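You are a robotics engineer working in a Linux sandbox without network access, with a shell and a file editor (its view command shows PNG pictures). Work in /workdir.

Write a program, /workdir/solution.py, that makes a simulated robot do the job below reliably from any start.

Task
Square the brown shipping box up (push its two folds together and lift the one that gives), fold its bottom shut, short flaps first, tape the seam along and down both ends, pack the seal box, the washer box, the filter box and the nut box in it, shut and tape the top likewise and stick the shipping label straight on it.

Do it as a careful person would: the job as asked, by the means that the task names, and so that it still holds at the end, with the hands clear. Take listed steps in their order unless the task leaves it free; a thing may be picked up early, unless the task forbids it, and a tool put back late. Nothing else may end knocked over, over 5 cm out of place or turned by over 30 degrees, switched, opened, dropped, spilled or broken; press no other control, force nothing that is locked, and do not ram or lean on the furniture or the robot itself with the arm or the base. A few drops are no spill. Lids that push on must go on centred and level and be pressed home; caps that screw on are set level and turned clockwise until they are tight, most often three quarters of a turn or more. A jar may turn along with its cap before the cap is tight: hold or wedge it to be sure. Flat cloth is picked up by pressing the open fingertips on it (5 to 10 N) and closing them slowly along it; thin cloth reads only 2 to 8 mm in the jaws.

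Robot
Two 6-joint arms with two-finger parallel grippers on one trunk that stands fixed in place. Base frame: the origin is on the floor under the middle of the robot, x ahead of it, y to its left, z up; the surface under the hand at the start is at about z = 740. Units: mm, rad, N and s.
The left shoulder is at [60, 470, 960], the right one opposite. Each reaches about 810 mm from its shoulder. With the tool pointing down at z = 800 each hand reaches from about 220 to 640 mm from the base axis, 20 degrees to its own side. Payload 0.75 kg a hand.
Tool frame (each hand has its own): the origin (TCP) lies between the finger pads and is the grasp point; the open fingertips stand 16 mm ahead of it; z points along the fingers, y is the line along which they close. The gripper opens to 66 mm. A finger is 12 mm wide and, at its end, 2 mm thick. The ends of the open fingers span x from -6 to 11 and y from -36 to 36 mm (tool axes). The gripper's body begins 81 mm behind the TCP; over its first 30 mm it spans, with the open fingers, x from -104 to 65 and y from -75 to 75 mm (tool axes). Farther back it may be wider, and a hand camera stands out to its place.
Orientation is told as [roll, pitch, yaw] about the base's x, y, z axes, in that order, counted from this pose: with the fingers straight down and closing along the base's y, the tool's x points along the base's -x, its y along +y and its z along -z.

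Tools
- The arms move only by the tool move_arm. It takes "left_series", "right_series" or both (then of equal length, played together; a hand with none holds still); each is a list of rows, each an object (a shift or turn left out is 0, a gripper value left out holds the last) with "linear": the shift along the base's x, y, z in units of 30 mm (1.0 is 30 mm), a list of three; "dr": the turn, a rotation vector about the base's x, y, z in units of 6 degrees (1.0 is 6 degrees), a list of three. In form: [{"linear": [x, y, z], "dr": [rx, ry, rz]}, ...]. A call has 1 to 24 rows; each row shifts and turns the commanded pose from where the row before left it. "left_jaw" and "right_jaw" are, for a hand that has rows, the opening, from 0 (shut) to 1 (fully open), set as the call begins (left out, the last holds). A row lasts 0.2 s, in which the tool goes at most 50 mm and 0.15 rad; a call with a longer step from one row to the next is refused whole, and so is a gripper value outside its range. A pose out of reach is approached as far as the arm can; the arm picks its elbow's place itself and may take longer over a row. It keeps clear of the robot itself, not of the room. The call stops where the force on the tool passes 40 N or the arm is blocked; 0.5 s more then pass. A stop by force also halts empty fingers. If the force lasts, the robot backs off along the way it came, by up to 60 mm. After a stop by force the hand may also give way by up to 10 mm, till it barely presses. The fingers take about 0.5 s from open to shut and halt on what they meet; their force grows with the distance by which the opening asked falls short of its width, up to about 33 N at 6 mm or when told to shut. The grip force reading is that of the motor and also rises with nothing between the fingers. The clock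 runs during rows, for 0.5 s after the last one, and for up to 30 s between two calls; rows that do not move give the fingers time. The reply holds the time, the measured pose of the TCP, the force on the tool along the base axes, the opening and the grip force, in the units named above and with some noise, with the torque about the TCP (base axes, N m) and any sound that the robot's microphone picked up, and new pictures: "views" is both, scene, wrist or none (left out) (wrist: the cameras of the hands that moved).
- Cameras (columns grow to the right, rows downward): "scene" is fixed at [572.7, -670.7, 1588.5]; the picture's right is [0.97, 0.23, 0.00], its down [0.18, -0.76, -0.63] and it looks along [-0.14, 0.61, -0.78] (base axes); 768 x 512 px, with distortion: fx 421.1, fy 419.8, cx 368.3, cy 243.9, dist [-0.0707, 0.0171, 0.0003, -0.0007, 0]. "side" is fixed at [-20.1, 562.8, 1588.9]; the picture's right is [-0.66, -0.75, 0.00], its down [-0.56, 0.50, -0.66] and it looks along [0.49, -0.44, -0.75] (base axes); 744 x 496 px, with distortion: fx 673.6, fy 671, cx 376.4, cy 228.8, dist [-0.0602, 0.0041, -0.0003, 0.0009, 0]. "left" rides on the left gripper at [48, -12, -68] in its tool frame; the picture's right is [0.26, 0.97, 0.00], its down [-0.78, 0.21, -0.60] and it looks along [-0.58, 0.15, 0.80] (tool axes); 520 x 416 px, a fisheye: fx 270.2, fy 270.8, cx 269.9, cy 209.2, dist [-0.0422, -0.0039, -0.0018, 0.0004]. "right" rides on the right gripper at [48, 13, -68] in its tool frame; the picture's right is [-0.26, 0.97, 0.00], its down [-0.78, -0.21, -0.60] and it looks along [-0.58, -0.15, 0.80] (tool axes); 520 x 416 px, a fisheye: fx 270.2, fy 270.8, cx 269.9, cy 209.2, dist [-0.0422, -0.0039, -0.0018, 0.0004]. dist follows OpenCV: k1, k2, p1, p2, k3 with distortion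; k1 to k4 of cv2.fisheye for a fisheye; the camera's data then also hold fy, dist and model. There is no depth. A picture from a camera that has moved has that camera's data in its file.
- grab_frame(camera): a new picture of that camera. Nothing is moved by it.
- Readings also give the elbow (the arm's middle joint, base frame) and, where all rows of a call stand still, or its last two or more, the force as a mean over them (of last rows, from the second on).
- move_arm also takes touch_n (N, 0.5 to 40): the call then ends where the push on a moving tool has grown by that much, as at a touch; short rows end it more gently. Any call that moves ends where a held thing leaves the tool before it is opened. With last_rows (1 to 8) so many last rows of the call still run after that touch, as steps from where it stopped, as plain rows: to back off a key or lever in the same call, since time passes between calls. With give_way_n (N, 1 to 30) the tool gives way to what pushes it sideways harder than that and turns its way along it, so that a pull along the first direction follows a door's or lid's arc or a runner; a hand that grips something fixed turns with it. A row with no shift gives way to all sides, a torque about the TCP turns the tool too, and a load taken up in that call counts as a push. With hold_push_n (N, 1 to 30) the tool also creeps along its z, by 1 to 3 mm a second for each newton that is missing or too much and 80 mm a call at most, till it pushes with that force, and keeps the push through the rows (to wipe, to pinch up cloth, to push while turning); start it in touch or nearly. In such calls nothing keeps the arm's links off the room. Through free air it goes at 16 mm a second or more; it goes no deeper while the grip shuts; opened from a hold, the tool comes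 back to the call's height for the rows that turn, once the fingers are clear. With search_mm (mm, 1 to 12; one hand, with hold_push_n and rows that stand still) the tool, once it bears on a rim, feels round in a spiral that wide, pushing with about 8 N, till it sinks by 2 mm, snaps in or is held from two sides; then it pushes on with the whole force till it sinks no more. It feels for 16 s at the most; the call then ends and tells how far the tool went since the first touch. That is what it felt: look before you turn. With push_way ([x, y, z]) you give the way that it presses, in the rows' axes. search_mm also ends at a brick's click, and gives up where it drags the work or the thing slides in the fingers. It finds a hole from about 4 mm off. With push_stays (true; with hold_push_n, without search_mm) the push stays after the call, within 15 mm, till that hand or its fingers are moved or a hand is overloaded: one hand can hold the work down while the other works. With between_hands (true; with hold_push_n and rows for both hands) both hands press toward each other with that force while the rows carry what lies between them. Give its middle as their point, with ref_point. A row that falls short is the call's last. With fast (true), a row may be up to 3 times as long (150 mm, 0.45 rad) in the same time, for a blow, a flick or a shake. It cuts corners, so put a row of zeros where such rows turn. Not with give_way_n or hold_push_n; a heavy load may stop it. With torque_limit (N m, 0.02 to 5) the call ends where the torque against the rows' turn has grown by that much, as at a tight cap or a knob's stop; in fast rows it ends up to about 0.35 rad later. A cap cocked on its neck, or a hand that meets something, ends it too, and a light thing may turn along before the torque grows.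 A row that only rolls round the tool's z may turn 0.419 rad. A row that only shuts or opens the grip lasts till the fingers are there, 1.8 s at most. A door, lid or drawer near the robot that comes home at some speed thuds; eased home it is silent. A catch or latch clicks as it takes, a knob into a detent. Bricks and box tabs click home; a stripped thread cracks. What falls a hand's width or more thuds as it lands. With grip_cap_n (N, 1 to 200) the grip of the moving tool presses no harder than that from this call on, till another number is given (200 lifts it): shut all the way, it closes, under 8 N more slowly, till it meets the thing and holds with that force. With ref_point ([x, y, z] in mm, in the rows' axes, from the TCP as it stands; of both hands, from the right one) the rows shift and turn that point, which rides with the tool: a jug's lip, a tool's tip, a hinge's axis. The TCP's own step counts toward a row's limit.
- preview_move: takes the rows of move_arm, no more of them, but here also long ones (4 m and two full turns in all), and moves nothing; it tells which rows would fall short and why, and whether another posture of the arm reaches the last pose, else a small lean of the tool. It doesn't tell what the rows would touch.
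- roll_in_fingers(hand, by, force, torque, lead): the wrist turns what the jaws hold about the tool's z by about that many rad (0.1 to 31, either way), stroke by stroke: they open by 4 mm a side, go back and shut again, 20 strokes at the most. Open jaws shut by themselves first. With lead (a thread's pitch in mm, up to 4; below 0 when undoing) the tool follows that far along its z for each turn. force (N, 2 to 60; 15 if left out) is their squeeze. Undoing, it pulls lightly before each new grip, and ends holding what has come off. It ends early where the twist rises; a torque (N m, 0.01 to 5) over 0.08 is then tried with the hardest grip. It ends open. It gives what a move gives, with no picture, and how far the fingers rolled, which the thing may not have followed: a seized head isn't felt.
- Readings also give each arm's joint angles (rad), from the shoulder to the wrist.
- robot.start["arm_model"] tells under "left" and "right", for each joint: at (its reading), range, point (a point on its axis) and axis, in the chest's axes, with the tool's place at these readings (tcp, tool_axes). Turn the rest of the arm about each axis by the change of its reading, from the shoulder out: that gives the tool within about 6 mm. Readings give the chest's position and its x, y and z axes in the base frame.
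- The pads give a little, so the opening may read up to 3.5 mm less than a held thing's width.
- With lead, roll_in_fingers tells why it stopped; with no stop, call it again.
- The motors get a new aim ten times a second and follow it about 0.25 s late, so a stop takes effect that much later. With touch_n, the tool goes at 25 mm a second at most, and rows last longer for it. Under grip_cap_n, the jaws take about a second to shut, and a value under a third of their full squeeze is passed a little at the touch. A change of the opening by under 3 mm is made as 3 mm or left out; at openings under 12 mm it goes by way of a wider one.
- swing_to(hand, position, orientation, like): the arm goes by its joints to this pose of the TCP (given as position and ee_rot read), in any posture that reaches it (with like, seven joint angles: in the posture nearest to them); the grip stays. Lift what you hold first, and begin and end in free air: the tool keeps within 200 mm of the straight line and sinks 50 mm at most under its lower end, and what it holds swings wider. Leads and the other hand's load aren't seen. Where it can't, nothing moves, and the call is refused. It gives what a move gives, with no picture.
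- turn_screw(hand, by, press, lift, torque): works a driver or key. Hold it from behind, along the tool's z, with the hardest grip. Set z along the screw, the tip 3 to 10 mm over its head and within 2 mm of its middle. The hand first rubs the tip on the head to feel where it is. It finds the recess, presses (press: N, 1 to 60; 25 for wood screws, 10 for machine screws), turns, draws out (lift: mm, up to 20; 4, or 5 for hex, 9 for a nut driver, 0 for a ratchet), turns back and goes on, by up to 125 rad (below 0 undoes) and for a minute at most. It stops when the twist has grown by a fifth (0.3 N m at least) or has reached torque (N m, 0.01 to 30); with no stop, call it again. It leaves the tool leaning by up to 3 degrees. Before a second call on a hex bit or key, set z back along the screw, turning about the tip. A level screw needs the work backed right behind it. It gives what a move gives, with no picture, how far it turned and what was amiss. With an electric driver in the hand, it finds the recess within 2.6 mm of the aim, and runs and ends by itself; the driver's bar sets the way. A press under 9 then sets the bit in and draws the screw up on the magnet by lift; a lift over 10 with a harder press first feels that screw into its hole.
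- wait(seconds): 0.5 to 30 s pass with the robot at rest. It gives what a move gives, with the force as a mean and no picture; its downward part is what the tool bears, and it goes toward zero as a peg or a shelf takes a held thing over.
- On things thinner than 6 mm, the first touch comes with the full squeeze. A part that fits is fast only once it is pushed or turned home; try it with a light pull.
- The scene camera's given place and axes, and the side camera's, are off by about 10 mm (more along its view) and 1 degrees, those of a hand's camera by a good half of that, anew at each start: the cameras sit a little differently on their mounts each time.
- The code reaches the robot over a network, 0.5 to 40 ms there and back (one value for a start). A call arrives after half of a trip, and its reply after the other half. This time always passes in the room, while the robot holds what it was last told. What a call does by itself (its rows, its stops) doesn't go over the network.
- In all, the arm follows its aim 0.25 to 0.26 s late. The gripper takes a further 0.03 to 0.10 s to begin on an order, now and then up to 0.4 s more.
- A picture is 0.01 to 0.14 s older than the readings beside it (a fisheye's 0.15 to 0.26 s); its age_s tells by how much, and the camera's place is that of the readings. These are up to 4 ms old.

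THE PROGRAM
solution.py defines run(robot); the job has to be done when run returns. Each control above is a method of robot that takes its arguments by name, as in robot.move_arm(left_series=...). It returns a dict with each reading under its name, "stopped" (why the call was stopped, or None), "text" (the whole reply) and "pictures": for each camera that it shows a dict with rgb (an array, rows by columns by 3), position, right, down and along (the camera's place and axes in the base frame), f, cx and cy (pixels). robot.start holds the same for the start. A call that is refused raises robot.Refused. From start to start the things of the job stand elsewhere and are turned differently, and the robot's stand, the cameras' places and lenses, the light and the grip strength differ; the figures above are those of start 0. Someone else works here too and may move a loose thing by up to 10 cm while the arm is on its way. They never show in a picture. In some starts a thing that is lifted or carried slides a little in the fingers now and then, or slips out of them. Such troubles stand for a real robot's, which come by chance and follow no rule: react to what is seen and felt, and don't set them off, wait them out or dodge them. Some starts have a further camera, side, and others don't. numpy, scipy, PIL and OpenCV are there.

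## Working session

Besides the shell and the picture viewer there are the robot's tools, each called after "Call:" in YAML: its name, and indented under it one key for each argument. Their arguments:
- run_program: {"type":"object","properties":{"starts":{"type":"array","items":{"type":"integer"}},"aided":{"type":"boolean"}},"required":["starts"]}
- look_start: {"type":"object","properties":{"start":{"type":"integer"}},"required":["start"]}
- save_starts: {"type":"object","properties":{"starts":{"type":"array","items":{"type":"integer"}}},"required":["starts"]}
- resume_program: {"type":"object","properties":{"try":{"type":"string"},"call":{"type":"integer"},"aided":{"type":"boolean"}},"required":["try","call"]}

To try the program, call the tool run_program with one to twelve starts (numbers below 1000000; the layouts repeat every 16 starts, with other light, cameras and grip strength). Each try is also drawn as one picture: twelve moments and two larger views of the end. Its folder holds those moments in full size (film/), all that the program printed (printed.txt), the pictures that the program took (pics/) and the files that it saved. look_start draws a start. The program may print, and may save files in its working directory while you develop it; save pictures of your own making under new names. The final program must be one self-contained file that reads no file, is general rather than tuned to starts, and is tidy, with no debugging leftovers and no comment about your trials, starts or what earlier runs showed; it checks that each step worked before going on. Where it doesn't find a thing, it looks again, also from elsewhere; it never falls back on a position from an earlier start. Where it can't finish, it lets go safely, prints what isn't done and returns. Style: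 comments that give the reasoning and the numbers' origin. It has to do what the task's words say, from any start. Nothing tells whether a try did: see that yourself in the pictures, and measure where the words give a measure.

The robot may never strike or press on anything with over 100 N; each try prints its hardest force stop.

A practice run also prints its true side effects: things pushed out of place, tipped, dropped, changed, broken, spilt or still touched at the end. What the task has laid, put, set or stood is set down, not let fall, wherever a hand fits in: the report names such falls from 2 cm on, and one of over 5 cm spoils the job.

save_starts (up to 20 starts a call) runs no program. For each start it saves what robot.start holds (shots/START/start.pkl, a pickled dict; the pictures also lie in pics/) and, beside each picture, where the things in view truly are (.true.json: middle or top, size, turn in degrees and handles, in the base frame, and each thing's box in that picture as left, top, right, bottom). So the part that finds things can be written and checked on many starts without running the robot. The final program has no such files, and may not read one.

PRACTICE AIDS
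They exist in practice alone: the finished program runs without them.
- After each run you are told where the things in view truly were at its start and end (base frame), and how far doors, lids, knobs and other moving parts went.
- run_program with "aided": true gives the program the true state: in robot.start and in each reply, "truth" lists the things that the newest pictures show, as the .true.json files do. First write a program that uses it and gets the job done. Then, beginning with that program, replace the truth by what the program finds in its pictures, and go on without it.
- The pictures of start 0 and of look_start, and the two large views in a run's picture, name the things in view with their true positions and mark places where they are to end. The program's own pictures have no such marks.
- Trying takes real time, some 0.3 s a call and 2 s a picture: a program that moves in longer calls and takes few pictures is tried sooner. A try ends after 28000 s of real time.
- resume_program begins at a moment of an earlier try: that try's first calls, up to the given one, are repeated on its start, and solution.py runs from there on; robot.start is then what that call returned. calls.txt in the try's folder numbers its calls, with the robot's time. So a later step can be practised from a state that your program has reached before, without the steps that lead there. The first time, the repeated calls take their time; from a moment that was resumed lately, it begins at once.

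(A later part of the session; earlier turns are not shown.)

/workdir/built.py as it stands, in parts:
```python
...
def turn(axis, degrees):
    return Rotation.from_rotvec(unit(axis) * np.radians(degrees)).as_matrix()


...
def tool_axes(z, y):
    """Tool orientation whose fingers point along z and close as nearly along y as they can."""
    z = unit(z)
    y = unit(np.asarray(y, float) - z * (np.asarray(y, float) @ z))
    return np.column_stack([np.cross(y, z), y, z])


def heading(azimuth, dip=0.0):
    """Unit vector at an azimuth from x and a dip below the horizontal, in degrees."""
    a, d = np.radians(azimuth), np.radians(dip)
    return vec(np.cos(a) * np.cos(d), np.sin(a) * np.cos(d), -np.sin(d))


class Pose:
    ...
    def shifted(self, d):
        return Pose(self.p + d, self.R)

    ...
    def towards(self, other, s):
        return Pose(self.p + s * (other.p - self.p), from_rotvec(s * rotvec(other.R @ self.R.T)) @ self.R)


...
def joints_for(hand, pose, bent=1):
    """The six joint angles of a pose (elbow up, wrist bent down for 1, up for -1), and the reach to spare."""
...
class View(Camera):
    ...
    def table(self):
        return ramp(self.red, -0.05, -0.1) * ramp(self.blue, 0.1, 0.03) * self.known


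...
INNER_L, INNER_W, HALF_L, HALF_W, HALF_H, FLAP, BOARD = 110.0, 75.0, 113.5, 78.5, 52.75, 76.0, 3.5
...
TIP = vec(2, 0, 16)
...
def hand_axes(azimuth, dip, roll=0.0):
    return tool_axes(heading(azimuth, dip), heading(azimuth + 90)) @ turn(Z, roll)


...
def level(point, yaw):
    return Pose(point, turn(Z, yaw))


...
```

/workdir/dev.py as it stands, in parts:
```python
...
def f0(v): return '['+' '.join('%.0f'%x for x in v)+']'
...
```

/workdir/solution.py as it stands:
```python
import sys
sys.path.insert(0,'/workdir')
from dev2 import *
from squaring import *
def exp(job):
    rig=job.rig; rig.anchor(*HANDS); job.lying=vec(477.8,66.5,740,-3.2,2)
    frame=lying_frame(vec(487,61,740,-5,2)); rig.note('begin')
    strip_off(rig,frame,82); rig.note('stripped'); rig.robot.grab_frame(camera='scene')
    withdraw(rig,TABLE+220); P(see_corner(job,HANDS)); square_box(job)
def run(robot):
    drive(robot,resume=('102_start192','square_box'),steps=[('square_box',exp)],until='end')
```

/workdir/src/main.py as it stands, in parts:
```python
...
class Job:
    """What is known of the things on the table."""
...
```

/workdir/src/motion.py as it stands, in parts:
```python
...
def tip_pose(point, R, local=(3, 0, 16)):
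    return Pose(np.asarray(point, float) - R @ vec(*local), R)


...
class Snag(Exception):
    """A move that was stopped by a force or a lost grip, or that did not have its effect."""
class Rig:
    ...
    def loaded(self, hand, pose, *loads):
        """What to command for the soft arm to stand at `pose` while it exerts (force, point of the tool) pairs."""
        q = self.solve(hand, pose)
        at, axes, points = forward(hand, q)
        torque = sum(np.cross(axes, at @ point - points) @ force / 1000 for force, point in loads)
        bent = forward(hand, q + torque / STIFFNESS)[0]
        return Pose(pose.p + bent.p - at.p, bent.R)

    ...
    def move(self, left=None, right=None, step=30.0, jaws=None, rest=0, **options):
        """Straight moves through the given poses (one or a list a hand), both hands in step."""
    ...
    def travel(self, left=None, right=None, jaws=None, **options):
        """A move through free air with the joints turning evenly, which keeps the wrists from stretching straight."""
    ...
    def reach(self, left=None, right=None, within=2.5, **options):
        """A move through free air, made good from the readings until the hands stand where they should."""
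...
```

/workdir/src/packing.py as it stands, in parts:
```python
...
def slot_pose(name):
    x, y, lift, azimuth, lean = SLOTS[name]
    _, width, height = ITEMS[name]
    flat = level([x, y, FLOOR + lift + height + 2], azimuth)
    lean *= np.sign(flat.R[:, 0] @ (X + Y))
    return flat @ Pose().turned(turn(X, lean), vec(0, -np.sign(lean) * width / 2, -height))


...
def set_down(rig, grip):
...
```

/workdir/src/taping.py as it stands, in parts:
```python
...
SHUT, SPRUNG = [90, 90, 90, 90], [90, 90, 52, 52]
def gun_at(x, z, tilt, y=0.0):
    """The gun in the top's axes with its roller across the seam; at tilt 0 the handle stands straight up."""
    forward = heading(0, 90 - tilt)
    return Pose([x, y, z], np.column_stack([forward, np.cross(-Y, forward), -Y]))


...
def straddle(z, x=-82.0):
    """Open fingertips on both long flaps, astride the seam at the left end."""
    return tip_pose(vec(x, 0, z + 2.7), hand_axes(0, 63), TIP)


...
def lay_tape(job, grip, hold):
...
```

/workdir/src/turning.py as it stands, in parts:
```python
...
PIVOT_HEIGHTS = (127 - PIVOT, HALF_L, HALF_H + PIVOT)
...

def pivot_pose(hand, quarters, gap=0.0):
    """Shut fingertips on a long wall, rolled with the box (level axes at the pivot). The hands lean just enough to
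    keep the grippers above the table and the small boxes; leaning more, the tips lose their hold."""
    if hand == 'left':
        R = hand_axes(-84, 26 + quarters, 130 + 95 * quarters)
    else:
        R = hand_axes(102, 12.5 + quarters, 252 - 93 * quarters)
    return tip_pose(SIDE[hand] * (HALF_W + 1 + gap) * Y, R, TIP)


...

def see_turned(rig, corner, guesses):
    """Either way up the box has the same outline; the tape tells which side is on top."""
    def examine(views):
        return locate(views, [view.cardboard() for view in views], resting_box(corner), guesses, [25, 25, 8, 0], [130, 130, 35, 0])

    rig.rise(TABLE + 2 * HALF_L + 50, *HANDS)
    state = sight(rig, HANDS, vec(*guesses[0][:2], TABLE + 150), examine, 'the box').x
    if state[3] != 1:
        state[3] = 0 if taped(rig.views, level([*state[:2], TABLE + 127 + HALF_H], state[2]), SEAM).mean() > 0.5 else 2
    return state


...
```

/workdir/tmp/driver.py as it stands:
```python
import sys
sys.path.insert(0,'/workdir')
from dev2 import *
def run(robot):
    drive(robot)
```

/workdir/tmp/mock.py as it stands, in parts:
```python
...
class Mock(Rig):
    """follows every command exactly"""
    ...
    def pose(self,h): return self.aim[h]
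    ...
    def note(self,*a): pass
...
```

```bash
cd /workdir; grep -l "STOP ('carry" runs/102*/log.txt; for s in 198 199; do sed -n '/=== turn_over/,/=== pack/p' runs/102_start$s/log.txt | cut -c1-150; done; sed -n '/=== turn_over/,/=== pack/p' runs/102_start194/log.txt | cut -c1-150
```

```text
runs/102_start198/log.txt
runs/102_start199/log.txt
=== turn_over t568 n388
s 0.00 [-2.9 -3.7 0.7] [-3.9 -1.4 -0.9] roll -0 ctr [-6 -82 12] F [-1 14 -3] [-0 -20 1]
s 0.00 [-2.8 -2.3 -1.7] [0.1 0.8 2.8] roll -1 ctr [-10 -83 9] F [10 12 -4] [1 -5 -9]
s 0.50 [-3.5 -1.4 -2.2] [6.4 3.1 4.6] roll 44 ctr [-24 -85 -2] F [12 12 -2] [-1 -11 -8]
s 0.75 [0.9 -2.8 -2.3] [-8.0 1.6 -1.6] roll 66 ctr [-10 -85 -1] F [3 16 2] [1 -15 4]
s 1.00 [3.0 -2.4 -1.8] [-1.4 1.0 -3.3] roll 89 ctr [-15 -85 -5] F [-1 14 3] [1 -20 5]
s 1.00 [-2.1 -3.9 -2.0] [3.0 -0.8 -8.5] roll 90 ctr [-18 -83 0] F [-8 13 2] [-0 -22 8]
  see#37 the box q0.84 n216 [360 -5 -30 1] | [304 -67 854] y58.0 t93 c87 bb=90 fb=90 lb=90 rb=90
   STOP ('carry', 44) stopped in row 4 (right hand): the force on the tool passed its limit  {'left': '[28 43 86 74 70 10]', 'right': '[45 29 136 149 
  see#38 the box q0.83 n208 [362 -9 -25 1] | [311 -75 854] y63.0 t93 c87 bb=90 fb=90 lb=90 rb=90
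   STOP ('carry', 44) stopped in row 3 (right hand): the force on the tool passed its limit  {'left': '[28 40 93 79 65 7]', 'right': '[40 29 134 138 6
  see#39 the box q0.80 n200 [371 -15 -22 1] | [323 -83 854] y66.0 t93 c87 bb=90 fb=90 lb=90 rb=90
s 1.00 [-2.5 -2.1 -0.4] [-2.6 2.0 2.2] roll 90 ctr [-18 -85 0] F [-4 14 2] [-1 -18 -3]
s 1.00 [3.1 -2.5 5.3] [0.7 1.5 0.5] roll 91 ctr [-20 -85 1] F [9 10 -6] [3 -7 -7]
s 1.50 [-0.0 4.2 -4.3] [-2.7 4.6 5.5] roll 135 ctr [-13 -89 -15] F [-9 9 3] [2 -7 -8]
s 1.75 [1.6 -2.6 1.1] [1.2 -1.3 -3.5] roll 157 ctr [-12 -83 -10] F [-4 10 2] [-1 -17 3]
s 2.00 [2.1 -1.2 1.3] [0.6 1.0 -0.9] roll 180 ctr [-6 -85 -15] F [-0 11 2] [-1 -16 6]
s 2.00 [-2.9 -1.7 -2.5] [2.1 0.2 -3.6] roll 180 ctr [-8 -84 -13] F [-7 11 4] [-1 -17 7]
  see#40 the box q0.92 n217 [376 23 -33 2] | [330 -49 792] y146.0 t90 c87 rb=90
=== pack t687 n458
=== turn_over t410 n276
s 0.00 [-6.6 -4.5 -3.3] [-1.3 -1.6 -2.1] roll 0 ctr [-7 -73 11] F [-8 12 2] [-2 -21 7]
s 0.00 [-0.3 -1.3 4.5] [-0.9 2.1 5.6] roll 0 ctr [-7 -76 4] F [9 11 -4] [2 -5 -8]
s 0.50 [-3.6 -1.7 -3.7] [-2.5 3.3 5.1] roll 43 ctr [-11 -78 -1] F [-2 11 -2] [3 -9 -7]
s 0.75 [0.7 -1.6 0.8] [0.3 2.7 0.7] roll 66 ctr [-15 -78 -1] F [-3 12 2] [-0 -20 3]
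s 1.00 [1.7 -4.2 1.5] [-1.4 -1.1 -5.7] roll 89 ctr [-12 -76 1] F [1 12 2] [-1 -17 4]
s 1.00 [-1.4 -3.8 -2.8] [0.8 -1.0 -4.6] roll 90 ctr [-15 -75 0] F [-9 13 2] [1 -19 8]
  see#27 the box q0.82 n218 [362 -15 -30 1] | [311 -70 854] y60.0 t93 c87 bb=90 fb=90 lb=90 rb=90
   STOP ('quarter_turn', 56) stopped in row 2 (right hand): the force on the tool passed its limit  {'left': '[28 44 85 72 73 10]', 'right': '[44 28 1
  see#28 the box q0.75 n188 [363 -17 -32 1] | [310 -72 854] y58.0 t93 c87 bb=90 fb=90 lb=90 rb=90
   STOP ('carry', 44) stopped in row 1 (right hand): the force on the tool passed its limit  {'left': '[28 46 81 71 75 12]', 'right': '[46 28 138 152 
  see#29 the box q0.78 n200 [363 -18 -33 1] | [310 -72 854] y58.0 t93 c87 bb=90 fb=90 lb=90 rb=90
s 1.00 [0.7 -1.3 4.9] [0.1 1.8 1.0] roll 90 ctr [-15 -78 0] F [5 13 -5] [-1 -17 -1]
s 1.00 [-0.1 -2.0 1.7] [0.6 1.6 1.3] roll 91 ctr [-16 -77 0] F [-1 11 -6] [2 -6 -8]
s 1.50 [1.6 2.2 0.2] [-2.2 2.5 2.2] roll 134 ctr [-12 -79 -9] F [5 11 -4] [-0 -18 3]
s 1.75 [-1.1 -0.7 -4.2] [-2.1 0.6 0.5] roll 157 ctr [-8 -76 -11] F [-3 9 2] [-1 -18 3]
s 2.00 [0.5 -1.0 -1.8] [0.8 0.9 -1.5] roll 179 ctr [-8 -77 -11] F [-5 11 2] [1 -18 5]
s 2.00 [-3.0 -1.7 -3.0] [1.8 0.1 -0.9] roll 180 ctr [-8 -76 -11] F [-7 10 3] [1 -17 5]
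  see#30 the box q0.93 n219 [376 23 -33 2] | [335 -41 792] y148.0 t90 c87 rb=90
=== pack t528 n345
=== turn_over t417 n287
s 0.00 [-2.2 -2.3 -1.4] [-3.4 -2.5 -3.5] roll 0 ctr [-3 -75 12] F [-3 13 -2] [-0 -20 4]
s 0.00 [-0.6 -0.3 -0.9] [-3.4 -0.4 2.7] roll 0 ctr [-3 -77 6] F [11 13 -4] [2 -6 -9]
s 0.50 [-3.0 -2.2 -0.3] [2.3 -0.3 2.7] roll 44 ctr [-14 -76 -1] F [12 13 -4] [0 -17 -5]
s 0.75 [-0.4 -0.5 -3.0] [-0.1 1.0 -2.7] roll 66 ctr [-12 -78 1] F [-0 12 1] [0 -19 3]
s 1.00 [1.5 -0.4 -1.9] [-0.0 0.2 -0.8] roll 89 ctr [-11 -78 -5] F [1 12 2] [-0 -21 4]
s 1.00 [0.6 -1.0 -1.6] [2.1 -0.7 -6.2] roll 90 ctr [-12 -77 0] F [-9 14 2] [0 -21 8]
  see#27 the box q0.84 n225 [372 -17 -31 1] | [319 -77 854] y59.0 t92 c88 bb=90 fb=90 lb=90 rb=90
s 1.00 [-1.1 -1.6 1.8] [-1.7 -1.1 -2.6] roll 90 ctr [-14 -77 0] F [12 13 -5] [0 -16 -4]
s 1.00 [0.1 -0.7 -0.2] [0.5 0.0 2.4] roll 90 ctr [-16 -78 -5] F [6 11 -5] [2 -5 -8]
s 1.50 [-1.4 3.2 -3.8] [-4.7 0.5 1.6] roll 134 ctr [-6 -80 -13] F [-1 9 -3] [-1 -18 2]
s 1.75 [1.7 1.8 -1.5] [2.9 0.3 -1.5] roll 156 ctr [-8 -79 -13] F [-2 11 1] [-0 -18 4]
s 2.00 [0.8 0.9 -1.8] [1.2 0.5 0.3] roll 179 ctr [-1 -78 -15] F [1 11 2] [0 -17 5]
s 2.00 [-2.3 -1.2 -2.3] [2.6 -1.6 -2.2] roll -180 ctr [-2 -77 -13] F [-8 9 4] [-1 -16 6]
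  see#28 the box q0.95 n205 [381 21 -33 2] | [339 -45 792] y147.0 t90 c88 fb=90 rb=90
=== pack t491 n329
```

```bash
cd /workdir; cat > tmp/turn.py <<'E'
import sys
sys.path.insert(0,'/workdir')
from dev2 import *
from turning import *
br=np.array([(-104,y,z) for y in(-22,22) for z in(-81,-150)],float); ra=np.array([(x,y,z) for x in(-22,22) for y in(-75,75) for z in(-81,-111)],float); ca=np.array([(70,y,z) for y in(-8,34) for z in(-60,-100)],float)
for name,rolls in (('now',(252,159,159,66)),('new',(315,222,130,37)),('new2',(300,207,135,42))):
    print(name)
    for (xy,qt,z),roll in zip((((385,-30),0,855),((367,-2),1,853),((360,-5),1,853),((385,25),2,805)),rolls):
        p=level([*xy,z],-32)@tip_pose(-(HALF_W+1)*Y,hand_axes(102,12.5+qt,roll),TIP); q,s=joints_for('right',p)
        print('  ',roll,'q',f0(np.degrees(q)),*['%s %s'%(n,f0((p@m)[(p@m)[:,2].argmin()])) for n,m in(('bracket',br),('rack',ra),('cam',ca))])
E
./py tmp/turn.py; ls runs/102_start198/film runs/102_start199/film; ./ck 102_start199; grep "the tape gun" runs/102_start199/log.txt | cut -c1-100
```

```text
now
   252 q [40 29 136 147 65 80] bracket [218 -165 824] rack [305 -203 799] cam [387 -195 860]
   159 q [46 30 135 154 63 -14] bracket [300 -187 772] rack [231 -148 828] cam [275 -115 930]
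   159 q [47 29 136 155 63 -15] bracket [293 -190 772] rack [224 -151 828] cam [268 -118 930]
   66 q [47 40 125 155 62 -108] bracket [412 -161 852] rack [316 -153 755] cam [259 -100 790]
new
   315 q [40 29 136 147 65 143] bracket [230 -143 934] rack [269 -187 810] cam [335 -190 801]
   222 q [47 30 135 154 63 49] bracket [234 -160 785] rack [324 -187 810] cam [368 -157 898]
   130 q [47 29 136 155 63 -44] bracket [342 -203 793] rack [252 -167 805] cam [242 -114 907]
   37 q [47 40 125 155 62 -137] bracket [393 -142 898] rack [350 -161 770] cam [280 -114 767]
new2
   300 q [40 29 136 147 65 128] bracket [216 -144 909] rack [286 -195 803] cam [352 -194 810]
   207 q [47 30 135 154 63 34] bracket [257 -171 774] rack [341 -189 822] cam [361 -150 915]
   135 q [47 29 136 155 63 -39] bracket [334 -201 788] rack [246 -164 808] cam [245 -114 912]
   42 q [47 40 125 155 62 -132] bracket [398 -145 891] rack [345 -160 766] cam [276 -111 770]
runs/102_start198/film:
00_0s.png
01_51s.png
02_84s.png
03_164s.png
04_233s.png
05_363s.png
06_504s.png
07_738s.png
08_865s.png
09_1068s.png
10_1249s.png
11_1509s.png

runs/102_start199/film:
00_0s.png
01_39s.png
02_73s.png
03_137s.png
04_193s.png
05_268s.png
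06_340s.png
07_478s.png
08_657s.png
09_808s.png
10_949s.png
11_1104s.png
102_start199 survey@1 square_box@28 stand_up@98 fold1@117 tape1@191 turn_over@276 pack@345 fold2@509 tape2@606 stick_label@695 end@776
  see#7 the tape gun q0.78 n56 [-35 86 -0 0 0 1] | 
  see#20 the tape gun q0.79 n65 [-0 2 0 0 0 0] | 
  see#21 the tape gun q0.72 n43 [-1 1 0 0 0 -0] | [415 -237 775] y2.0 t0
  see#24 the tape gun q0.80 n67 [-2 -2 0 0 0 -0] | [412 -238 775] y2.0 t0
  see#57 the tape gun q0.68 n52 [56 20 0 0 0 -9] | 
  see#58 the tape gun q0.88 n70 [54 20 0 0 0 -9] | 
  see#59 the tape gun q0.72 n43 [1 1 -0 0 0 1] | [467 -214 775] y-6.0 t0
  see#62 the tape gun q0.71 n55 [0 -5 0 0 0 -2] | 
```

```bash
cd /workdir; python3 - <<'E'
f='src/turning.py'; s=open(f).read()
a=s.index('def pivot_pose'); b=s.index('def see_turned')
s=s[:a]+'''def pivot_pose(hand, done, share, gap=0.0):
    """Shut fingertips on a long wall (level axes at the pivot), rolled with the box through a share of the quarter turn
    that follows `done` others. The hands lean just enough to keep the grippers above the table and the small boxes;
    leaning more, the tips lose their hold. The right hand begins its second turn 35 degrees ahead, since at a roll of
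    about 180 degrees its camera mount hangs as low as the handle of the tape gun."""
    quarters = done + share
    if hand == 'left':
        R = hand_axes(-84, 26 + quarters, 130 + 95 * quarters)
    else:
        R = hand_axes(102, 12.5 + quarters, 252 - 93 * quarters - 35 * done)
    return tip_pose(SIDE[hand] * (HALF_W + 1 + gap) * Y, R, TIP)


def quarter_turn(rig, state, goal):
    """Both hands pinch the box between their fingertips, lift it, roll it a quarter turn and set it down. One pinch
    does not last through half a turn."""
    done = round(state[3])
    start, end = (level([*v[:2], TABLE + PIVOT_HEIGHTS[round(v[3])]], v[2]) for v in (state, goal))
    trim = {h: np.zeros(3) for h in HANDS}

    def on_the_way(share):
        # The corners sweep 161 mm round the pivot at the open end and 131 mm at the other, and pass 2 cm over the table.
        height = np.interp(4 * share, range(5), ((150, 178, 178, 165, 130), (135, 150, 150, 135, 95))[done])
        return Pose([*start.towards(end, share).p[:2], TABLE + height], start.towards(end, min(1, 2 * share)).R), share

    def carry(frames, step):
        frame, share = frames[-1]
        across = frame.R[:, 1]
        rig.move(**{h: [rig.loaded(h, f @ pivot_pose(h, done, s), (-SIDE[h] * 11 * across, TIP)).shifted(trim[h])
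                        for f, s in frames] for h in HANDS}, step=step)
        lag = {h: frame @ pivot_pose(h, done, share) @ TIP - rig.pose(h) @ TIP for h in HANDS}
        rig.note('s %.2f' % share, frame.R.T @ lag['left'], frame.R.T @ lag['right'], rig.rolled(frame))
        if (lag['left'] - lag['right']) @ across > 15:
            raise Snag('the box is not between the fingertips')
        for h in HANDS:
            trim[h] += 0.6 * (lag[h] + across * ((sum(lag.values()) / 2 - lag[h]) @ across))

    rig.travel(left=(start @ pivot_pose('left', done, 0, 50)).shifted(120 * Z),
               right=(start @ pivot_pose('right', done, 0, 60)).shifted(170 * Z), jaws={h: 0 for h in HANDS})
    rig.move(**{h: (start @ pivot_pose(h, done, 0, 28)).shifted(15 * Z) for h in HANDS})
    rig.reach(**{h: start @ pivot_pose(h, done, 0, 6) for h in HANDS}, within=2)
    carry([(start, 0)], 6)
    for first, last in ((0, 0), (0, 0.5), (0.5, 0.75), (0.75, 1)):
        carry([on_the_way(s) for s in np.linspace(first, last, 5)[1:]], 12)
    carry([(end, 1)], 6)
    rig.move(**{h: (end @ pivot_pose(h, done, 1, 18)).shifted(12 * Z) for h in HANDS}, step=6)
    rig.move(**{h: (end @ pivot_pose(h, done, 1, 45)).shifted(70 * Z) for h in HANDS})


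'''+s[b:]
open(f,'w').write(s)
E
cat > tmp/m2.py <<'E'
import sys
sys.path.insert(0,'/workdir'); sys.path.insert(0,'/workdir/tmp')
from mock import *
class M(Mock):
    def rolled(s,f): return ''
    def play(self,paths,jaws=None,**o):
        for h,p in paths.items():
            Q=np.degrees([joints_for(h,x)[0] for x in p]); self.Q[h]+=list(Q)
        Mock.play(self,paths,jaws,**o)
for a,b in (((385,-30,-32,0),(367,-2,-32,1)),((360,-5,-25,1),(385,25,-32,2))):
    r=M(); r.Q={h:[] for h in HANDS}; quarter_turn(r,vec(*a),vec(*b)); print(r.worst,*[(f0(np.min(r.Q[h],0)),f0(np.max(r.Q[h],0))) for h in HANDS])
job=Job(M()); job.rig.Q={h:[] for h in HANDS}; job.rig.reply['text']='heard: rip'; job.box=Box(level([381,-26,917.4],-35.7),90,SHUT,0)
G=Pose([-196,33.7,-2],tool_axes(heading(0,37.5),-Y)); job.rig.aim['right']=job.box.top@gun_at(160,-20,0)@G
hold=job.rig.aim['left']=job.box.top@straddle(-20)
lay_tape(job,G,hold); print(job.rig.worst)
job.rig.aim['left']=level([660,300,773],0)@ITEM_GRIP; set_down(job.rig,level([385,25,844],-32)@slot_pose('filter')@ITEM_GRIP)
E
./py tmp/m2.py; cp tmp/driver.py solution.py; ./build
```

```text
/workdir/built.py 2096 lines
Traceback (most recent call last):
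  File "/workdir/tmp/m2.py", line 11, in <module>
    r=M(); r.Q={h:[] for h in HANDS}; quarter_turn(r,vec(*a),vec(*b)); print(r.worst,*[(f0(np.min(r.Q[h],0)),f0(np.max(r.Q[h],0))) for h in HANDS])
                                      ~~~~~~~~~~~~^^^^^^^^^^^^^^^^^^^
  File "/workdir/src/turning.py", line 60, in quarter_turn
    carry([(start, 0)], 6)
    ~~~~~^^^^^^^^^^^^^^^^^
  File "/workdir/src/turning.py", line 52, in carry
    raise Snag('the box is not between the fingertips')
motion.Snag: the box is not between the fingertips
```

```bash
cd /workdir; sed -i 's/^class M(Mock):/class M(Mock):\n    def loaded(s,h,p,*a): return p/' tmp/m2.py; ./py tmp/m2.py
```

```text
71.28383771289714 ('[14 -24 67 4 73 -0]', '[30 49 107 69 84 124]') ('[15 -26 110 5 41 -14]', '[46 30 146 154 81 113]')
101.03515197197703 ('[15 -22 78 7 65 -88]', '[29 51 108 76 82 23]') ('[15 -25 111 9 46 -143]', '[47 40 142 155 80 -6]')
[110 -0 -57] 87; [78 1 -57] 94; [76 1 -35] 83; [78 2 -10] 69; [100 2 12] 51; [92 2 18] 54; [80 2 -3] 73; [40 -1 -6] 82; [-10 0 -6] 76; [-50 1 -11] 66; [-95 1 -16] 44; [-125 2 -15] 15; [-143 2 2] 11; [-115 2 -3] 12; [-95 2 1] 11; [-93 2 -22] 15; [-90 2 -48] 23; [-150 2 -50] 13; [-155 2 -20] 11; [-150 2 30] 11; [-140 2 75] 11; 10.526386528435637
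```

Call:
run_program:
  starts: [208,210,211,212,214,215,216,219,220,221,222,223]
  aided: true

```text
start 208: the program ran to its end; ended at 1098 s after 770 calls; force stops 0; side effects: none; picture: runs/106_start208/film.png
truly, at the start (base frame, mm): brown shipping box middle [438.0, 69.0, 742.0], turned -101.0 degrees; seal box middle [442.0, 400.0, 764.0], turned -44.0 degrees; brown shipping box inside top [394.0, 78.0, 818.0], turned -101.0 degrees; washer box middle [513.0, 470.0, 766.0], turned -49.0 degrees; filter box middle [533.0, 307.0, 763.0], turned -47.0 degrees; nut box middle [604.0, 377.0, 765.0], turned -43.0 degrees; shipping label middle [439.0, -465.0, 821.0], turned -94.0 degrees; brown shipping box back bottom flap middle [321.0, -60.0, 751.0], turned to 0.0 degrees (shut 90.0, open 0.0); brown shipping box back wall middle [408.0, -78.0, 751.0], turned to 178.0 degrees (shut 90.0, open 0.0); brown shipping box front bottom flap middle [351.0, 87.0, 742.0], turned to 0.0 degrees (shut 90.0, open 0.0); brown shipping box left bottom flap middle [362.0, 120.0, 748.0], turned to 0.0 degrees (shut 90.0, open 0.0); brown shipping box left wall middle [445.0, 104.0, 748.0], turned to 2.0 degrees (shut 90.0, open 0.0); brown shipping box back top flap middle [495.0, -95.0, 751.0], turned to 0.0 degrees (shut 90.0, open 0.0); brown shipping box front top flap middle [525.0, 52.0, 742.0], turned to 0.0 degrees (shut 90.0, open 0.0); brown shipping box left top flap middle [528.0, 87.0, 748.0], turned to 0.0 degrees (shut 90.0, open 0.0); shipping box leaflet middle [702.0, -19.0, 873.0], turned -93.0 degrees
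truly, at the end (base frame, mm): brown shipping box middle [362.0, -63.0, 792.0], turned 154.0 degrees; seal box middle [396.0, -35.0, 764.0], turned -117.0 degrees; brown shipping box inside top [396.0, 5.0, 748.0], turned 154.0 degrees; washer box middle [416.0, 43.0, 765.0], turned -25.0 degrees; filter box middle [342.0, -3.0, 764.0], turned -118.0 degrees; nut box middle [387.0, -17.0, 800.0], turned -118.0 degrees; shipping label middle [383.0, -23.0, 845.0], turned -114.0 degrees; red tape gun middle [421.0, -326.0, 775.0], turned -4.0 degrees; label feeder middle [465.0, -467.0, 783.0], turned -94.0 degrees; tape gun board middle [409.0, -397.0, 743.0], turned -94.0 degrees; order board middle [519.0, 392.0, 743.0], turned -136.0 degrees
truly, parts that move: brown shipping box back bottom flap turns from 90 (shut) to 0 (open) degrees: 0 at the start, -3.4 to 90.3 on the way, 90 at the end; brown shipping box back wall turns from 90 (shut) to 0 (open) degrees: 178 at the start, 45 to 178 on the way, 91.4 at the end; brown shipping box front bottom flap turns from 90 (shut) to 0 (open) degrees: 0 at the start, -4.6 to 90.3 on the way, 90 at the end; brown shipping box left bottom flap turns from 90 (shut) to 0 (open) degrees: 0 at the start, -0.2 to 149.4 on the way, 89.7 at the end; brown shipping box left wall turns from 90 (shut) to 0 (open) degrees: 2 at the start, 2 to 135 on the way, 88.6 at the end; brown shipping box back top flap turns from 90 (shut) to 0 (open) degrees: 0 at the start, -91.6 to 90.4 on the way, 90.2 at the end; brown shipping box front top flap turns from 90 (shut) to 0 (open) degrees: 0 at the start, -92.2 to 90.4 on the way, 90.3 at the end; brown shipping box left top flap turns from 90 (shut) to 0 (open) degrees: 0 at the start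, 0 to 152.5 on the way, 91.6 at the end

start 210: the program ran to its end; ended at 1145 s after 845 calls; force stops 0; side effects: none; picture: runs/106_start210/film.png
truly, at the start (base frame, mm): brown shipping box middle [431.0, -61.0, 742.0], turned -94.0 degrees; seal box middle [535.0, 318.0, 764.0], turned -86.0 degrees; brown shipping box inside top [387.0, -59.0, 818.0], turned -94.0 degrees; washer box middle [635.0, 322.0, 766.0], turned -91.0 degrees; filter box middle [539.0, 188.0, 763.0], turned -89.0 degrees; nut box middle [639.0, 192.0, 765.0], turned -85.0 degrees; shipping label middle [487.0, -555.0, 821.0], turned -87.0 degrees; brown shipping box back bottom flap middle [333.0, -205.0, 751.0], turned to 0.0 degrees (shut 90.0, open 0.0); brown shipping box back wall middle [421.0, -211.0, 751.0], turned to 178.0 degrees (shut 90.0, open 0.0); brown shipping box back top flap middle [510.0, -217.0, 751.0], turned to 0.0 degrees (shut 90.0, open 0.0); brown shipping box front bottom flap middle [343.0, -56.0, 742.0], turned to 0.0 degrees (shut 90.0, open 0.0); brown shipping box left bottom flap middle [349.0, -21.0, 748.0], turned to 0.0 degrees (shut 90.0, open 0.0); brown shipping box left wall middle [433.0, -26.0, 748.0], turned to 2.0 degrees (shut 90.0, open 0.0); brown shipping box front top flap middle [520.0, -67.0, 742.0], turned to 0.0 degrees (shut 90.0, open 0.0); brown shipping box left top flap middle [518.0, -32.0, 748.0], turned to 0.0 degrees (shut 90.0, open 0.0); red tape gun middle [440.0, -422.0, 775.0], turned 3.0 degrees
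truly, at the end (base frame, mm): brown shipping box middle [359.0, -94.0, 792.0], turned 153.0 degrees; seal box middle [398.0, -66.0, 764.0], turned -115.0 degrees; brown shipping box inside top [393.0, -25.0, 748.0], turned 153.0 degrees; washer box middle [409.0, 12.0, 767.0], turned -26.0 degrees; filter box middle [346.0, -37.0, 764.0], turned -117.0 degrees; nut box middle [380.0, -48.0, 800.0], turned -115.0 degrees; shipping label middle [379.0, -55.0, 845.0], turned -115.0 degrees; red tape gun middle [441.0, -420.0, 775.0], turned 1.0 degrees; tape gun board middle [449.0, -492.0, 743.0], turned -87.0 degrees; label feeder middle [513.0, -553.0, 783.0], turned -87.0 degrees; wiping cloth middle [474.0, 590.0, 766.0], its own corners [[575.0, 555.0, 742.0], [476.0, 585.0, 741.0], [346.0, 660.0, 741.0], [471.0, 551.0, 781.0]], 17% lying open; brown shipping box front top flap middle [376.0, -59.0, 843.0], turned to 90.3 degrees (shut 90.0, open 0.0)
truly, parts that move: brown shipping box back bottom flap turns from 90 (shut) to 0 (open) degrees: 0 at the start, -3.3 to 90.3 on the way, 90 at the end; brown shipping box back wall turns from 90 (shut) to 0 (open) degrees: 178 at the start, 45 to 178 on the way, 92 at the end; brown shipping box back top flap turns from 90 (shut) to 0 (open) degrees: 0 at the start, -90 to 90.3 on the way, 90.2 at the end; brown shipping box front bottom flap turns from 90 (shut) to 0 (open) degrees: 0 at the start, -3 to 90.3 on the way, 90 at the end; brown shipping box left bottom flap turns from 90 (shut) to 0 (open) degrees: 0 at the start, 0 to 147.9 on the way, 89.7 at the end; brown shipping box left wall turns from 90 (shut) to 0 (open) degrees: 2 at the start, 2 to 135 on the way, 88 at the end; brown shipping box front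 top flap turns from 90 (shut) to 0 (open) degrees: 0 at the start, -89.6 to 90.4 on the way, 90.3 at the end; brown shipping box left top flap turns from 90 (shut) to 0 (open) degrees: 0 at the start, 0 to 152.6 on the way, 91.3 at the end

start 211: the program ran to its end; ended at 1106 s after 801 calls; force stops 0; side effects: none; picture: runs/106_start211/film.png
truly, at the start (base frame, mm): brown shipping box middle [445.0, 51.0, 742.0], turned -110.0 degrees; seal box middle [622.0, 430.0, 764.0], turned 164.0 degrees; brown shipping box inside top [403.0, 65.0, 818.0], turned -110.0 degrees; washer box middle [591.0, 335.0, 766.0], turned 159.0 degrees; filter box middle [499.0, 470.0, 763.0], turned 161.0 degrees; nut box middle [468.0, 375.0, 765.0], turned 165.0 degrees; shipping label middle [483.0, -448.0, 821.0], turned -95.0 degrees; brown shipping box back bottom flap middle [311.0, -61.0, 751.0], turned to 0.0 degrees (shut 90.0, open 0.0); brown shipping box back wall middle [395.0, -91.0, 751.0], turned to 178.0 degrees (shut 90.0, open 0.0); brown shipping box back top flap middle [478.0, -120.0, 751.0], turned to 0.0 degrees (shut 90.0, open 0.0); brown shipping box front bottom flap middle [361.0, 80.0, 742.0], turned to 0.0 degrees (shut 90.0, open 0.0); brown shipping box left bottom flap middle [377.0, 112.0, 748.0], turned to 0.0 degrees (shut 90.0, open 0.0); brown shipping box left wall middle [457.0, 84.0, 748.0], turned to 2.0 degrees (shut 90.0, open 0.0); brown shipping box front top flap middle [529.0, 21.0, 742.0], turned to 0.0 degrees (shut 90.0, open 0.0); brown shipping box left top flap middle [537.0, 55.0, 748.0], turned to 0.0 degrees (shut 90.0, open 0.0); order board middle [550.0, 401.0, 743.0], turned 72.0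 degrees
truly, at the end (base frame, mm): brown shipping box middle [370.0, -76.0, 792.0], turned 151.0 degrees; seal box middle [412.0, -47.0, 764.0], turned 61.0 degrees; washer box middle [427.0, 25.0, 767.0], turned 151.0 degrees; filter box middle [359.0, -18.0, 765.0], turned 63.0 degrees; nut box middle [398.0, -34.0, 799.0], turned 63.0 degrees; shipping label middle [392.0, -31.0, 845.0], turned -116.0 degrees; red tape gun middle [455.0, -310.0, 775.0], turned -6.0 degrees; label feeder middle [509.0, -451.0, 783.0], turned -95.0 degrees; tape gun board middle [454.0, -380.0, 743.0], turned -95.0 degrees; order board middle [550.0, 401.0, 743.0], turned 72.0 degrees; brown shipping box front top flap middle [389.0, -42.0, 843.0], turned to 90.3 degrees (shut 90.0, open 0.0)
truly, parts that move: brown shipping box back bottom flap turns from 90 (shut) to 0 (open) degrees: 0 at the start, -2.4 to 90.3 on the way, 90 at the end; brown shipping box back wall turns from 90 (shut) to 0 (open) degrees: 178 at the start, 45 to 178 on the way, 91.5 at the end; brown shipping box back top flap turns from 90 (shut) to 0 (open) degrees: 0 at the start, -88.8 to 90.4 on the way, 90.2 at the end; brown shipping box front bottom flap turns from 90 (shut) to 0 (open) degrees: 0 at the start, -2.1 to 90.4 on the way, 90 at the end; brown shipping box left bottom flap turns from 90 (shut) to 0 (open) degrees: 0 at the start, -0.6 to 148.1 on the way, 89.7 at the end; brown shipping box left wall turns from 90 (shut) to 0 (open) degrees: 2 at the start, 2 to 135 on the way, 88.5 at the end; brown shipping box front top flap turns from 90 (shut) to 0 (open) degrees: 0 at the start, -90.5 to 90.4 on the way, 90.3 at the end; brown shipping box left top flap turns from 90 (shut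) to 0 (open) degrees: 0 at the start, 0 to 152.7 on the way, 91.4 at the end

start 212: the program ran to its end; ended at 1027 s after 739 calls; force stops 0; side effects: none; picture: runs/106_start212/film.png
truly, at the start (base frame, mm): brown shipping box middle [410.0, 50.0, 742.0], turned -90.0 degrees; seal box middle [631.0, 421.0, 764.0], turned 150.0 degrees; brown shipping box inside top [365.0, 50.0, 818.0], turned -90.0 degrees; washer box middle [579.0, 336.0, 766.0], turned 145.0 degrees; filter box middle [521.0, 489.0, 763.0], turned 147.0 degrees; nut box middle [468.0, 405.0, 765.0], turned 151.0 degrees; shipping label middle [450.0, -450.0, 821.0], turned -90.0 degrees; order board middle [554.0, 410.0, 743.0], turned 58.0 degrees; brown shipping box back bottom flap middle [321.0, -100.0, 751.0], turned to 0.0 degrees (shut 90.0, open 0.0); brown shipping box right bottom flap middle [325.0, -135.0, 744.0], turned to -0.0 degrees (shut 90.0, open 0.0); brown shipping box back wall middle [410.0, -100.0, 751.0], turned to 178.0 degrees (shut 90.0, open 0.0); brown shipping box front bottom flap middle [321.0, 50.0, 742.0], turned to 0.0 degrees (shut 90.0, open 0.0); brown shipping box left bottom flap middle [325.0, 85.0, 748.0], turned to 0.0 degrees (shut 90.0, open 0.0); brown shipping box right wall middle [410.0, -135.0, 744.0], turned to 2.0 degrees (shut 90.0, open 0.0); brown shipping box left wall middle [410.0, 85.0, 748.0], turned to 2.0 degrees (shut 90.0, open 0.0); brown shipping box left top flap middle [495.0, 85.0, 748.0], turned to 0.0 degrees (shut 90.0, open 0.0)
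truly, at the end (base frame, mm): brown shipping box middle [361.0, -67.0, 792.0], turned 151.0 degrees; filter box middle [349.0, -10.0, 764.0], turned 62.0 degrees; nut box middle [391.0, -25.0, 799.0], turned 63.0 degrees; shipping label middle [382.0, -26.0, 845.0], turned -117.0 degrees; red tape gun middle [412.0, -320.0, 775.0], turned 1.0 degrees; label feeder middle [476.0, -450.0, 783.0], turned -90.0 degrees; tape gun board middle [415.0, -385.0, 743.0], turned -90.0 degrees; order board middle [554.0, 410.0, 743.0], turned 58.0 degrees
truly, parts that move: brown shipping box back bottom flap turns from 90 (shut) to 0 (open) degrees: 0 at the start, -2.6 to 90.3 on the way, 90 at the end; brown shipping box right bottom flap turns from 90 (shut) to 0 (open) degrees: -0 at the start, -0 to 150.2 on the way, 89.7 at the end; brown shipping box back wall turns from 90 (shut) to 0 (open) degrees: 178 at the start, 45 to 178 on the way, 91.5 at the end; brown shipping box front bottom flap turns from 90 (shut) to 0 (open) degrees: 0 at the start, -2.4 to 90.3 on the way, 90 at the end; brown shipping box left bottom flap turns from 90 (shut) to 0 (open) degrees: 0 at the start, -1 to 148.9 on the way, 89.7 at the end; brown shipping box right wall turns from 90 (shut) to 0 (open) degrees: 2 at the start, 2 to 135 on the way, 88.5 at the end; brown shipping box left wall turns from 90 (shut) to 0 (open) degrees: 2 at the start, 2 to 99.3 on the way, 88.5 at the end; brown shipping box left top flap turns from 90 (shut) to 0 (open) degrees: 0 at the start, 0 to 152.9 on the way, 91.5 at the end

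start 214: the program ran to its end; ended at 1050 s after 753 calls; force stops 0; side effects: none; picture: runs/106_start214/film.png
truly, at the start (base frame, mm): brown shipping box middle [422.0, 221.0, 742.0], turned -107.0 degrees; seal box middle [540.0, 552.0, 764.0], turned -175.0 degrees; brown shipping box inside top [379.0, 234.0, 818.0], turned -107.0 degrees; washer box middle [544.0, 452.0, 766.0], turned 180.0 degrees; filter box middle [410.0, 546.0, 763.0], turned -178.0 degrees; nut box middle [415.0, 446.0, 765.0], turned -174.0 degrees; shipping label middle [475.0, -368.0, 821.0], turned -90.0 degrees; brown shipping box right bottom flap middle [286.0, 69.0, 744.0], turned to -0.0 degrees (shut 90.0, open 0.0); brown shipping box back bottom flap middle [292.0, 104.0, 751.0], turned to 0.0 degrees (shut 90.0, open 0.0); brown shipping box back wall middle [377.0, 78.0, 751.0], turned to 178.0 degrees (shut 90.0, open 0.0); brown shipping box back top flap middle [462.0, 52.0, 751.0], turned to 0.0 degrees (shut 90.0, open 0.0); brown shipping box front bottom flap middle [337.0, 247.0, 742.0], turned to 0.0 degrees (shut 90.0, open 0.0); order board middle [482.0, 500.0, 743.0], turned 93.0 degrees; brown shipping box left bottom flap middle [351.0, 280.0, 748.0], turned to 0.0 degrees (shut 90.0, open 0.0); brown shipping box left wall middle [432.0, 255.0, 748.0], turned to 2.0 degrees (shut 90.0, open 0.0); brown shipping box front top flap middle [506.0, 195.0, 742.0], turned to 0.0 degrees (shut 90.0, open 0.0)
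truly, at the end (base frame, mm): brown shipping box middle [363.0, -33.0, 792.0], turned 149.0 degrees; seal box middle [404.0, -10.0, 764.0], turned 61.0 degrees; washer box middle [420.0, 68.0, 767.0], turned 151.0 degrees; filter box middle [352.0, 30.0, 764.0], turned 59.0 degrees; nut box middle [387.0, 10.0, 803.0], turned 59.0 degrees; shipping label middle [384.0, 9.0, 845.0], turned -118.0 degrees; label feeder middle [501.0, -368.0, 783.0], turned -90.0 degrees; tape gun board middle [440.0, -303.0, 743.0], turned -90.0 degrees; red tape gun middle [436.0, -236.0, 775.0], turned 1.0 degrees; order board middle [482.0, 500.0, 743.0], turned 93.0 degrees; brown shipping box right top flap middle [337.0, 72.0, 839.0], turned to 90.0 degrees (shut 90.0, open 0.0); brown shipping box back top flap middle [419.0, 68.0, 843.0], turned to 90.2 degrees (shut 90.0, open 0.0); brown shipping box right wall middle [304.0, 91.0, 792.0], turned to 88.6 degrees (shut 90.0, open 0.0); brown shipping box back wall middle [438.0, 101.0, 792.0], turned to 91.4 degrees (shut 90.0, open 0.0)
truly, parts that move: brown shipping box right bottom flap turns from 90 (shut) to 0 (open) degrees: -0 at the start, -0 to 150.2 on the way, 89.7 at the end; brown shipping box back bottom flap turns from 90 (shut) to 0 (open) degrees: 0 at the start, -2 to 90.3 on the way, 90 at the end; brown shipping box back wall turns from 90 (shut) to 0 (open) degrees: 178 at the start, 45 to 178 on the way, 91.4 at the end; brown shipping box back top flap turns from 90 (shut) to 0 (open) degrees: 0 at the start, -93.9 to 90.3 on the way, 90.2 at the end; brown shipping box front bottom flap turns from 90 (shut) to 0 (open) degrees: 0 at the start, -2.3 to 90.3 on the way, 90 at the end; brown shipping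 box left bottom flap turns from 90 (shut) to 0 (open) degrees: 0 at the start, -1.2 to 149.1 on the way, 89.7 at the end; brown shipping box left wall turns from 90 (shut) to 0 (open) degrees: 2 at the start, 2 to 97 on the way, 88.6 at the end; brown shipping box front top flap turns from 90 (shut) to 0 (open) degrees: 0 at the start, -89.7 to 90.4 on the way, 90.3 at the end

start 215: the program ran to its end; ended at 1056 s after 736 calls; force stops 0; side effects: none; picture: runs/106_start215/film.png
truly, at the start (base frame, mm): brown shipping box middle [420.0, 195.0, 742.0], turned -105.0 degrees; seal box middle [434.0, 447.0, 764.0], turned 92.0 degrees; brown shipping box inside top [377.0, 207.0, 818.0], turned -105.0 degrees; washer box middle [334.0, 447.0, 766.0], turned 87.0 degrees; filter box middle [434.0, 577.0, 763.0], turned 89.0 degrees; nut box middle [334.0, 577.0, 765.0], turned 93.0 degrees; shipping label middle [459.0, -370.0, 821.0], turned -88.0 degrees; brown shipping box back wall middle [381.0, 50.0, 751.0], turned to 178.0 degrees (shut 90.0, open 0.0); brown shipping box right wall middle [372.0, 16.0, 744.0], turned to 2.0 degrees (shut 90.0, open 0.0); brown shipping box right bottom flap middle [290.0, 38.0, 744.0], turned to -0.0 degrees (shut 90.0, open 0.0); brown shipping box back bottom flap middle [295.0, 73.0, 751.0], turned to 0.0 degrees (shut 90.0, open 0.0); brown shipping box right top flap middle [454.0, -6.0, 744.0], turned to -0.0 degrees (shut 90.0, open 0.0); brown shipping box back top flap middle [467.0, 27.0, 751.0], turned to 0.0 degrees (shut 90.0, open 0.0); brown shipping box front bottom flap middle [334.0, 218.0, 742.0], turned to 0.0 degrees (shut 90.0, open 0.0); red tape gun middle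 [415.0, -236.0, 775.0], turned 2.0 degrees; brown shipping box front top flap middle [506.0, 172.0, 742.0], turned to 0.0 degrees (shut 90.0, open 0.0)
truly, at the end (base frame, mm): brown shipping box middle [360.0, -48.0, 792.0], turned 152.0 degrees; seal box middle [401.0, -21.0, 764.0], turned 62.0 degrees; brown shipping box inside top [396.0, 19.0, 748.0], turned 152.0 degrees; washer box middle [415.0, 55.0, 767.0], turned 153.0 degrees; filter box middle [344.0, 11.0, 764.0], turned -118.0 degrees; nut box middle [385.0, -4.0, 800.0], turned -117.0 degrees; shipping label middle [382.0, -4.0, 845.0], turned -115.0 degrees; label feeder middle [485.0, -370.0, 783.0], turned -88.0 degrees; order board middle [384.0, 507.0, 743.0], turned 0.0 degrees; tape gun board middle [422.0, -307.0, 743.0], turned -88.0 degrees; red tape gun middle [412.0, -236.0, 775.0], turned 3.0 degrees; brown shipping box right top flap middle [330.0, 56.0, 839.0], turned to 90.0 degrees (shut 90.0, open 0.0); brown shipping box back top flap middle [411.0, 55.0, 843.0], turned to 90.2 degrees (shut 90.0, open 0.0)
truly, parts that move: brown shipping box back wall turns from 90 (shut) to 0 (open) degrees: 178 at the start, 45 to 178 on the way, 91.5 at the end; brown shipping box right wall turns from 90 (shut) to 0 (open) degrees: 2 at the start, 2 to 135 on the way, 88.5 at the end; brown shipping box right bottom flap turns from 90 (shut) to 0 (open) degrees: -0 at the start, -0 to 150 on the way, 89.7 at the end; brown shipping box back bottom flap turns from 90 (shut) to 0 (open) degrees: 0 at the start, -1.7 to 90.3 on the way, 90 at the end; brown shipping box right top flap turns from 90 (shut) to 0 (open) degrees: -0 at the start, -0 to 138.9 on the way, 90 at the end;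 brown shipping box back top flap turns from 90 (shut) to 0 (open) degrees: 0 at the start, -90.7 to 90.4 on the way, 90.2 at the end; brown shipping box front bottom flap turns from 90 (shut) to 0 (open) degrees: 0 at the start, -1.9 to 90.3 on the way, 90 at the end; brown shipping box front top flap turns from 90 (shut) to 0 (open) degrees: 0 at the start, -87.2 to 90.4 on the way, 90.3 at the end

start 216: the program ran to its end; ended at 1033 s after 735 calls; force stops 0; side effects: none; picture: runs/106_start216/film.png
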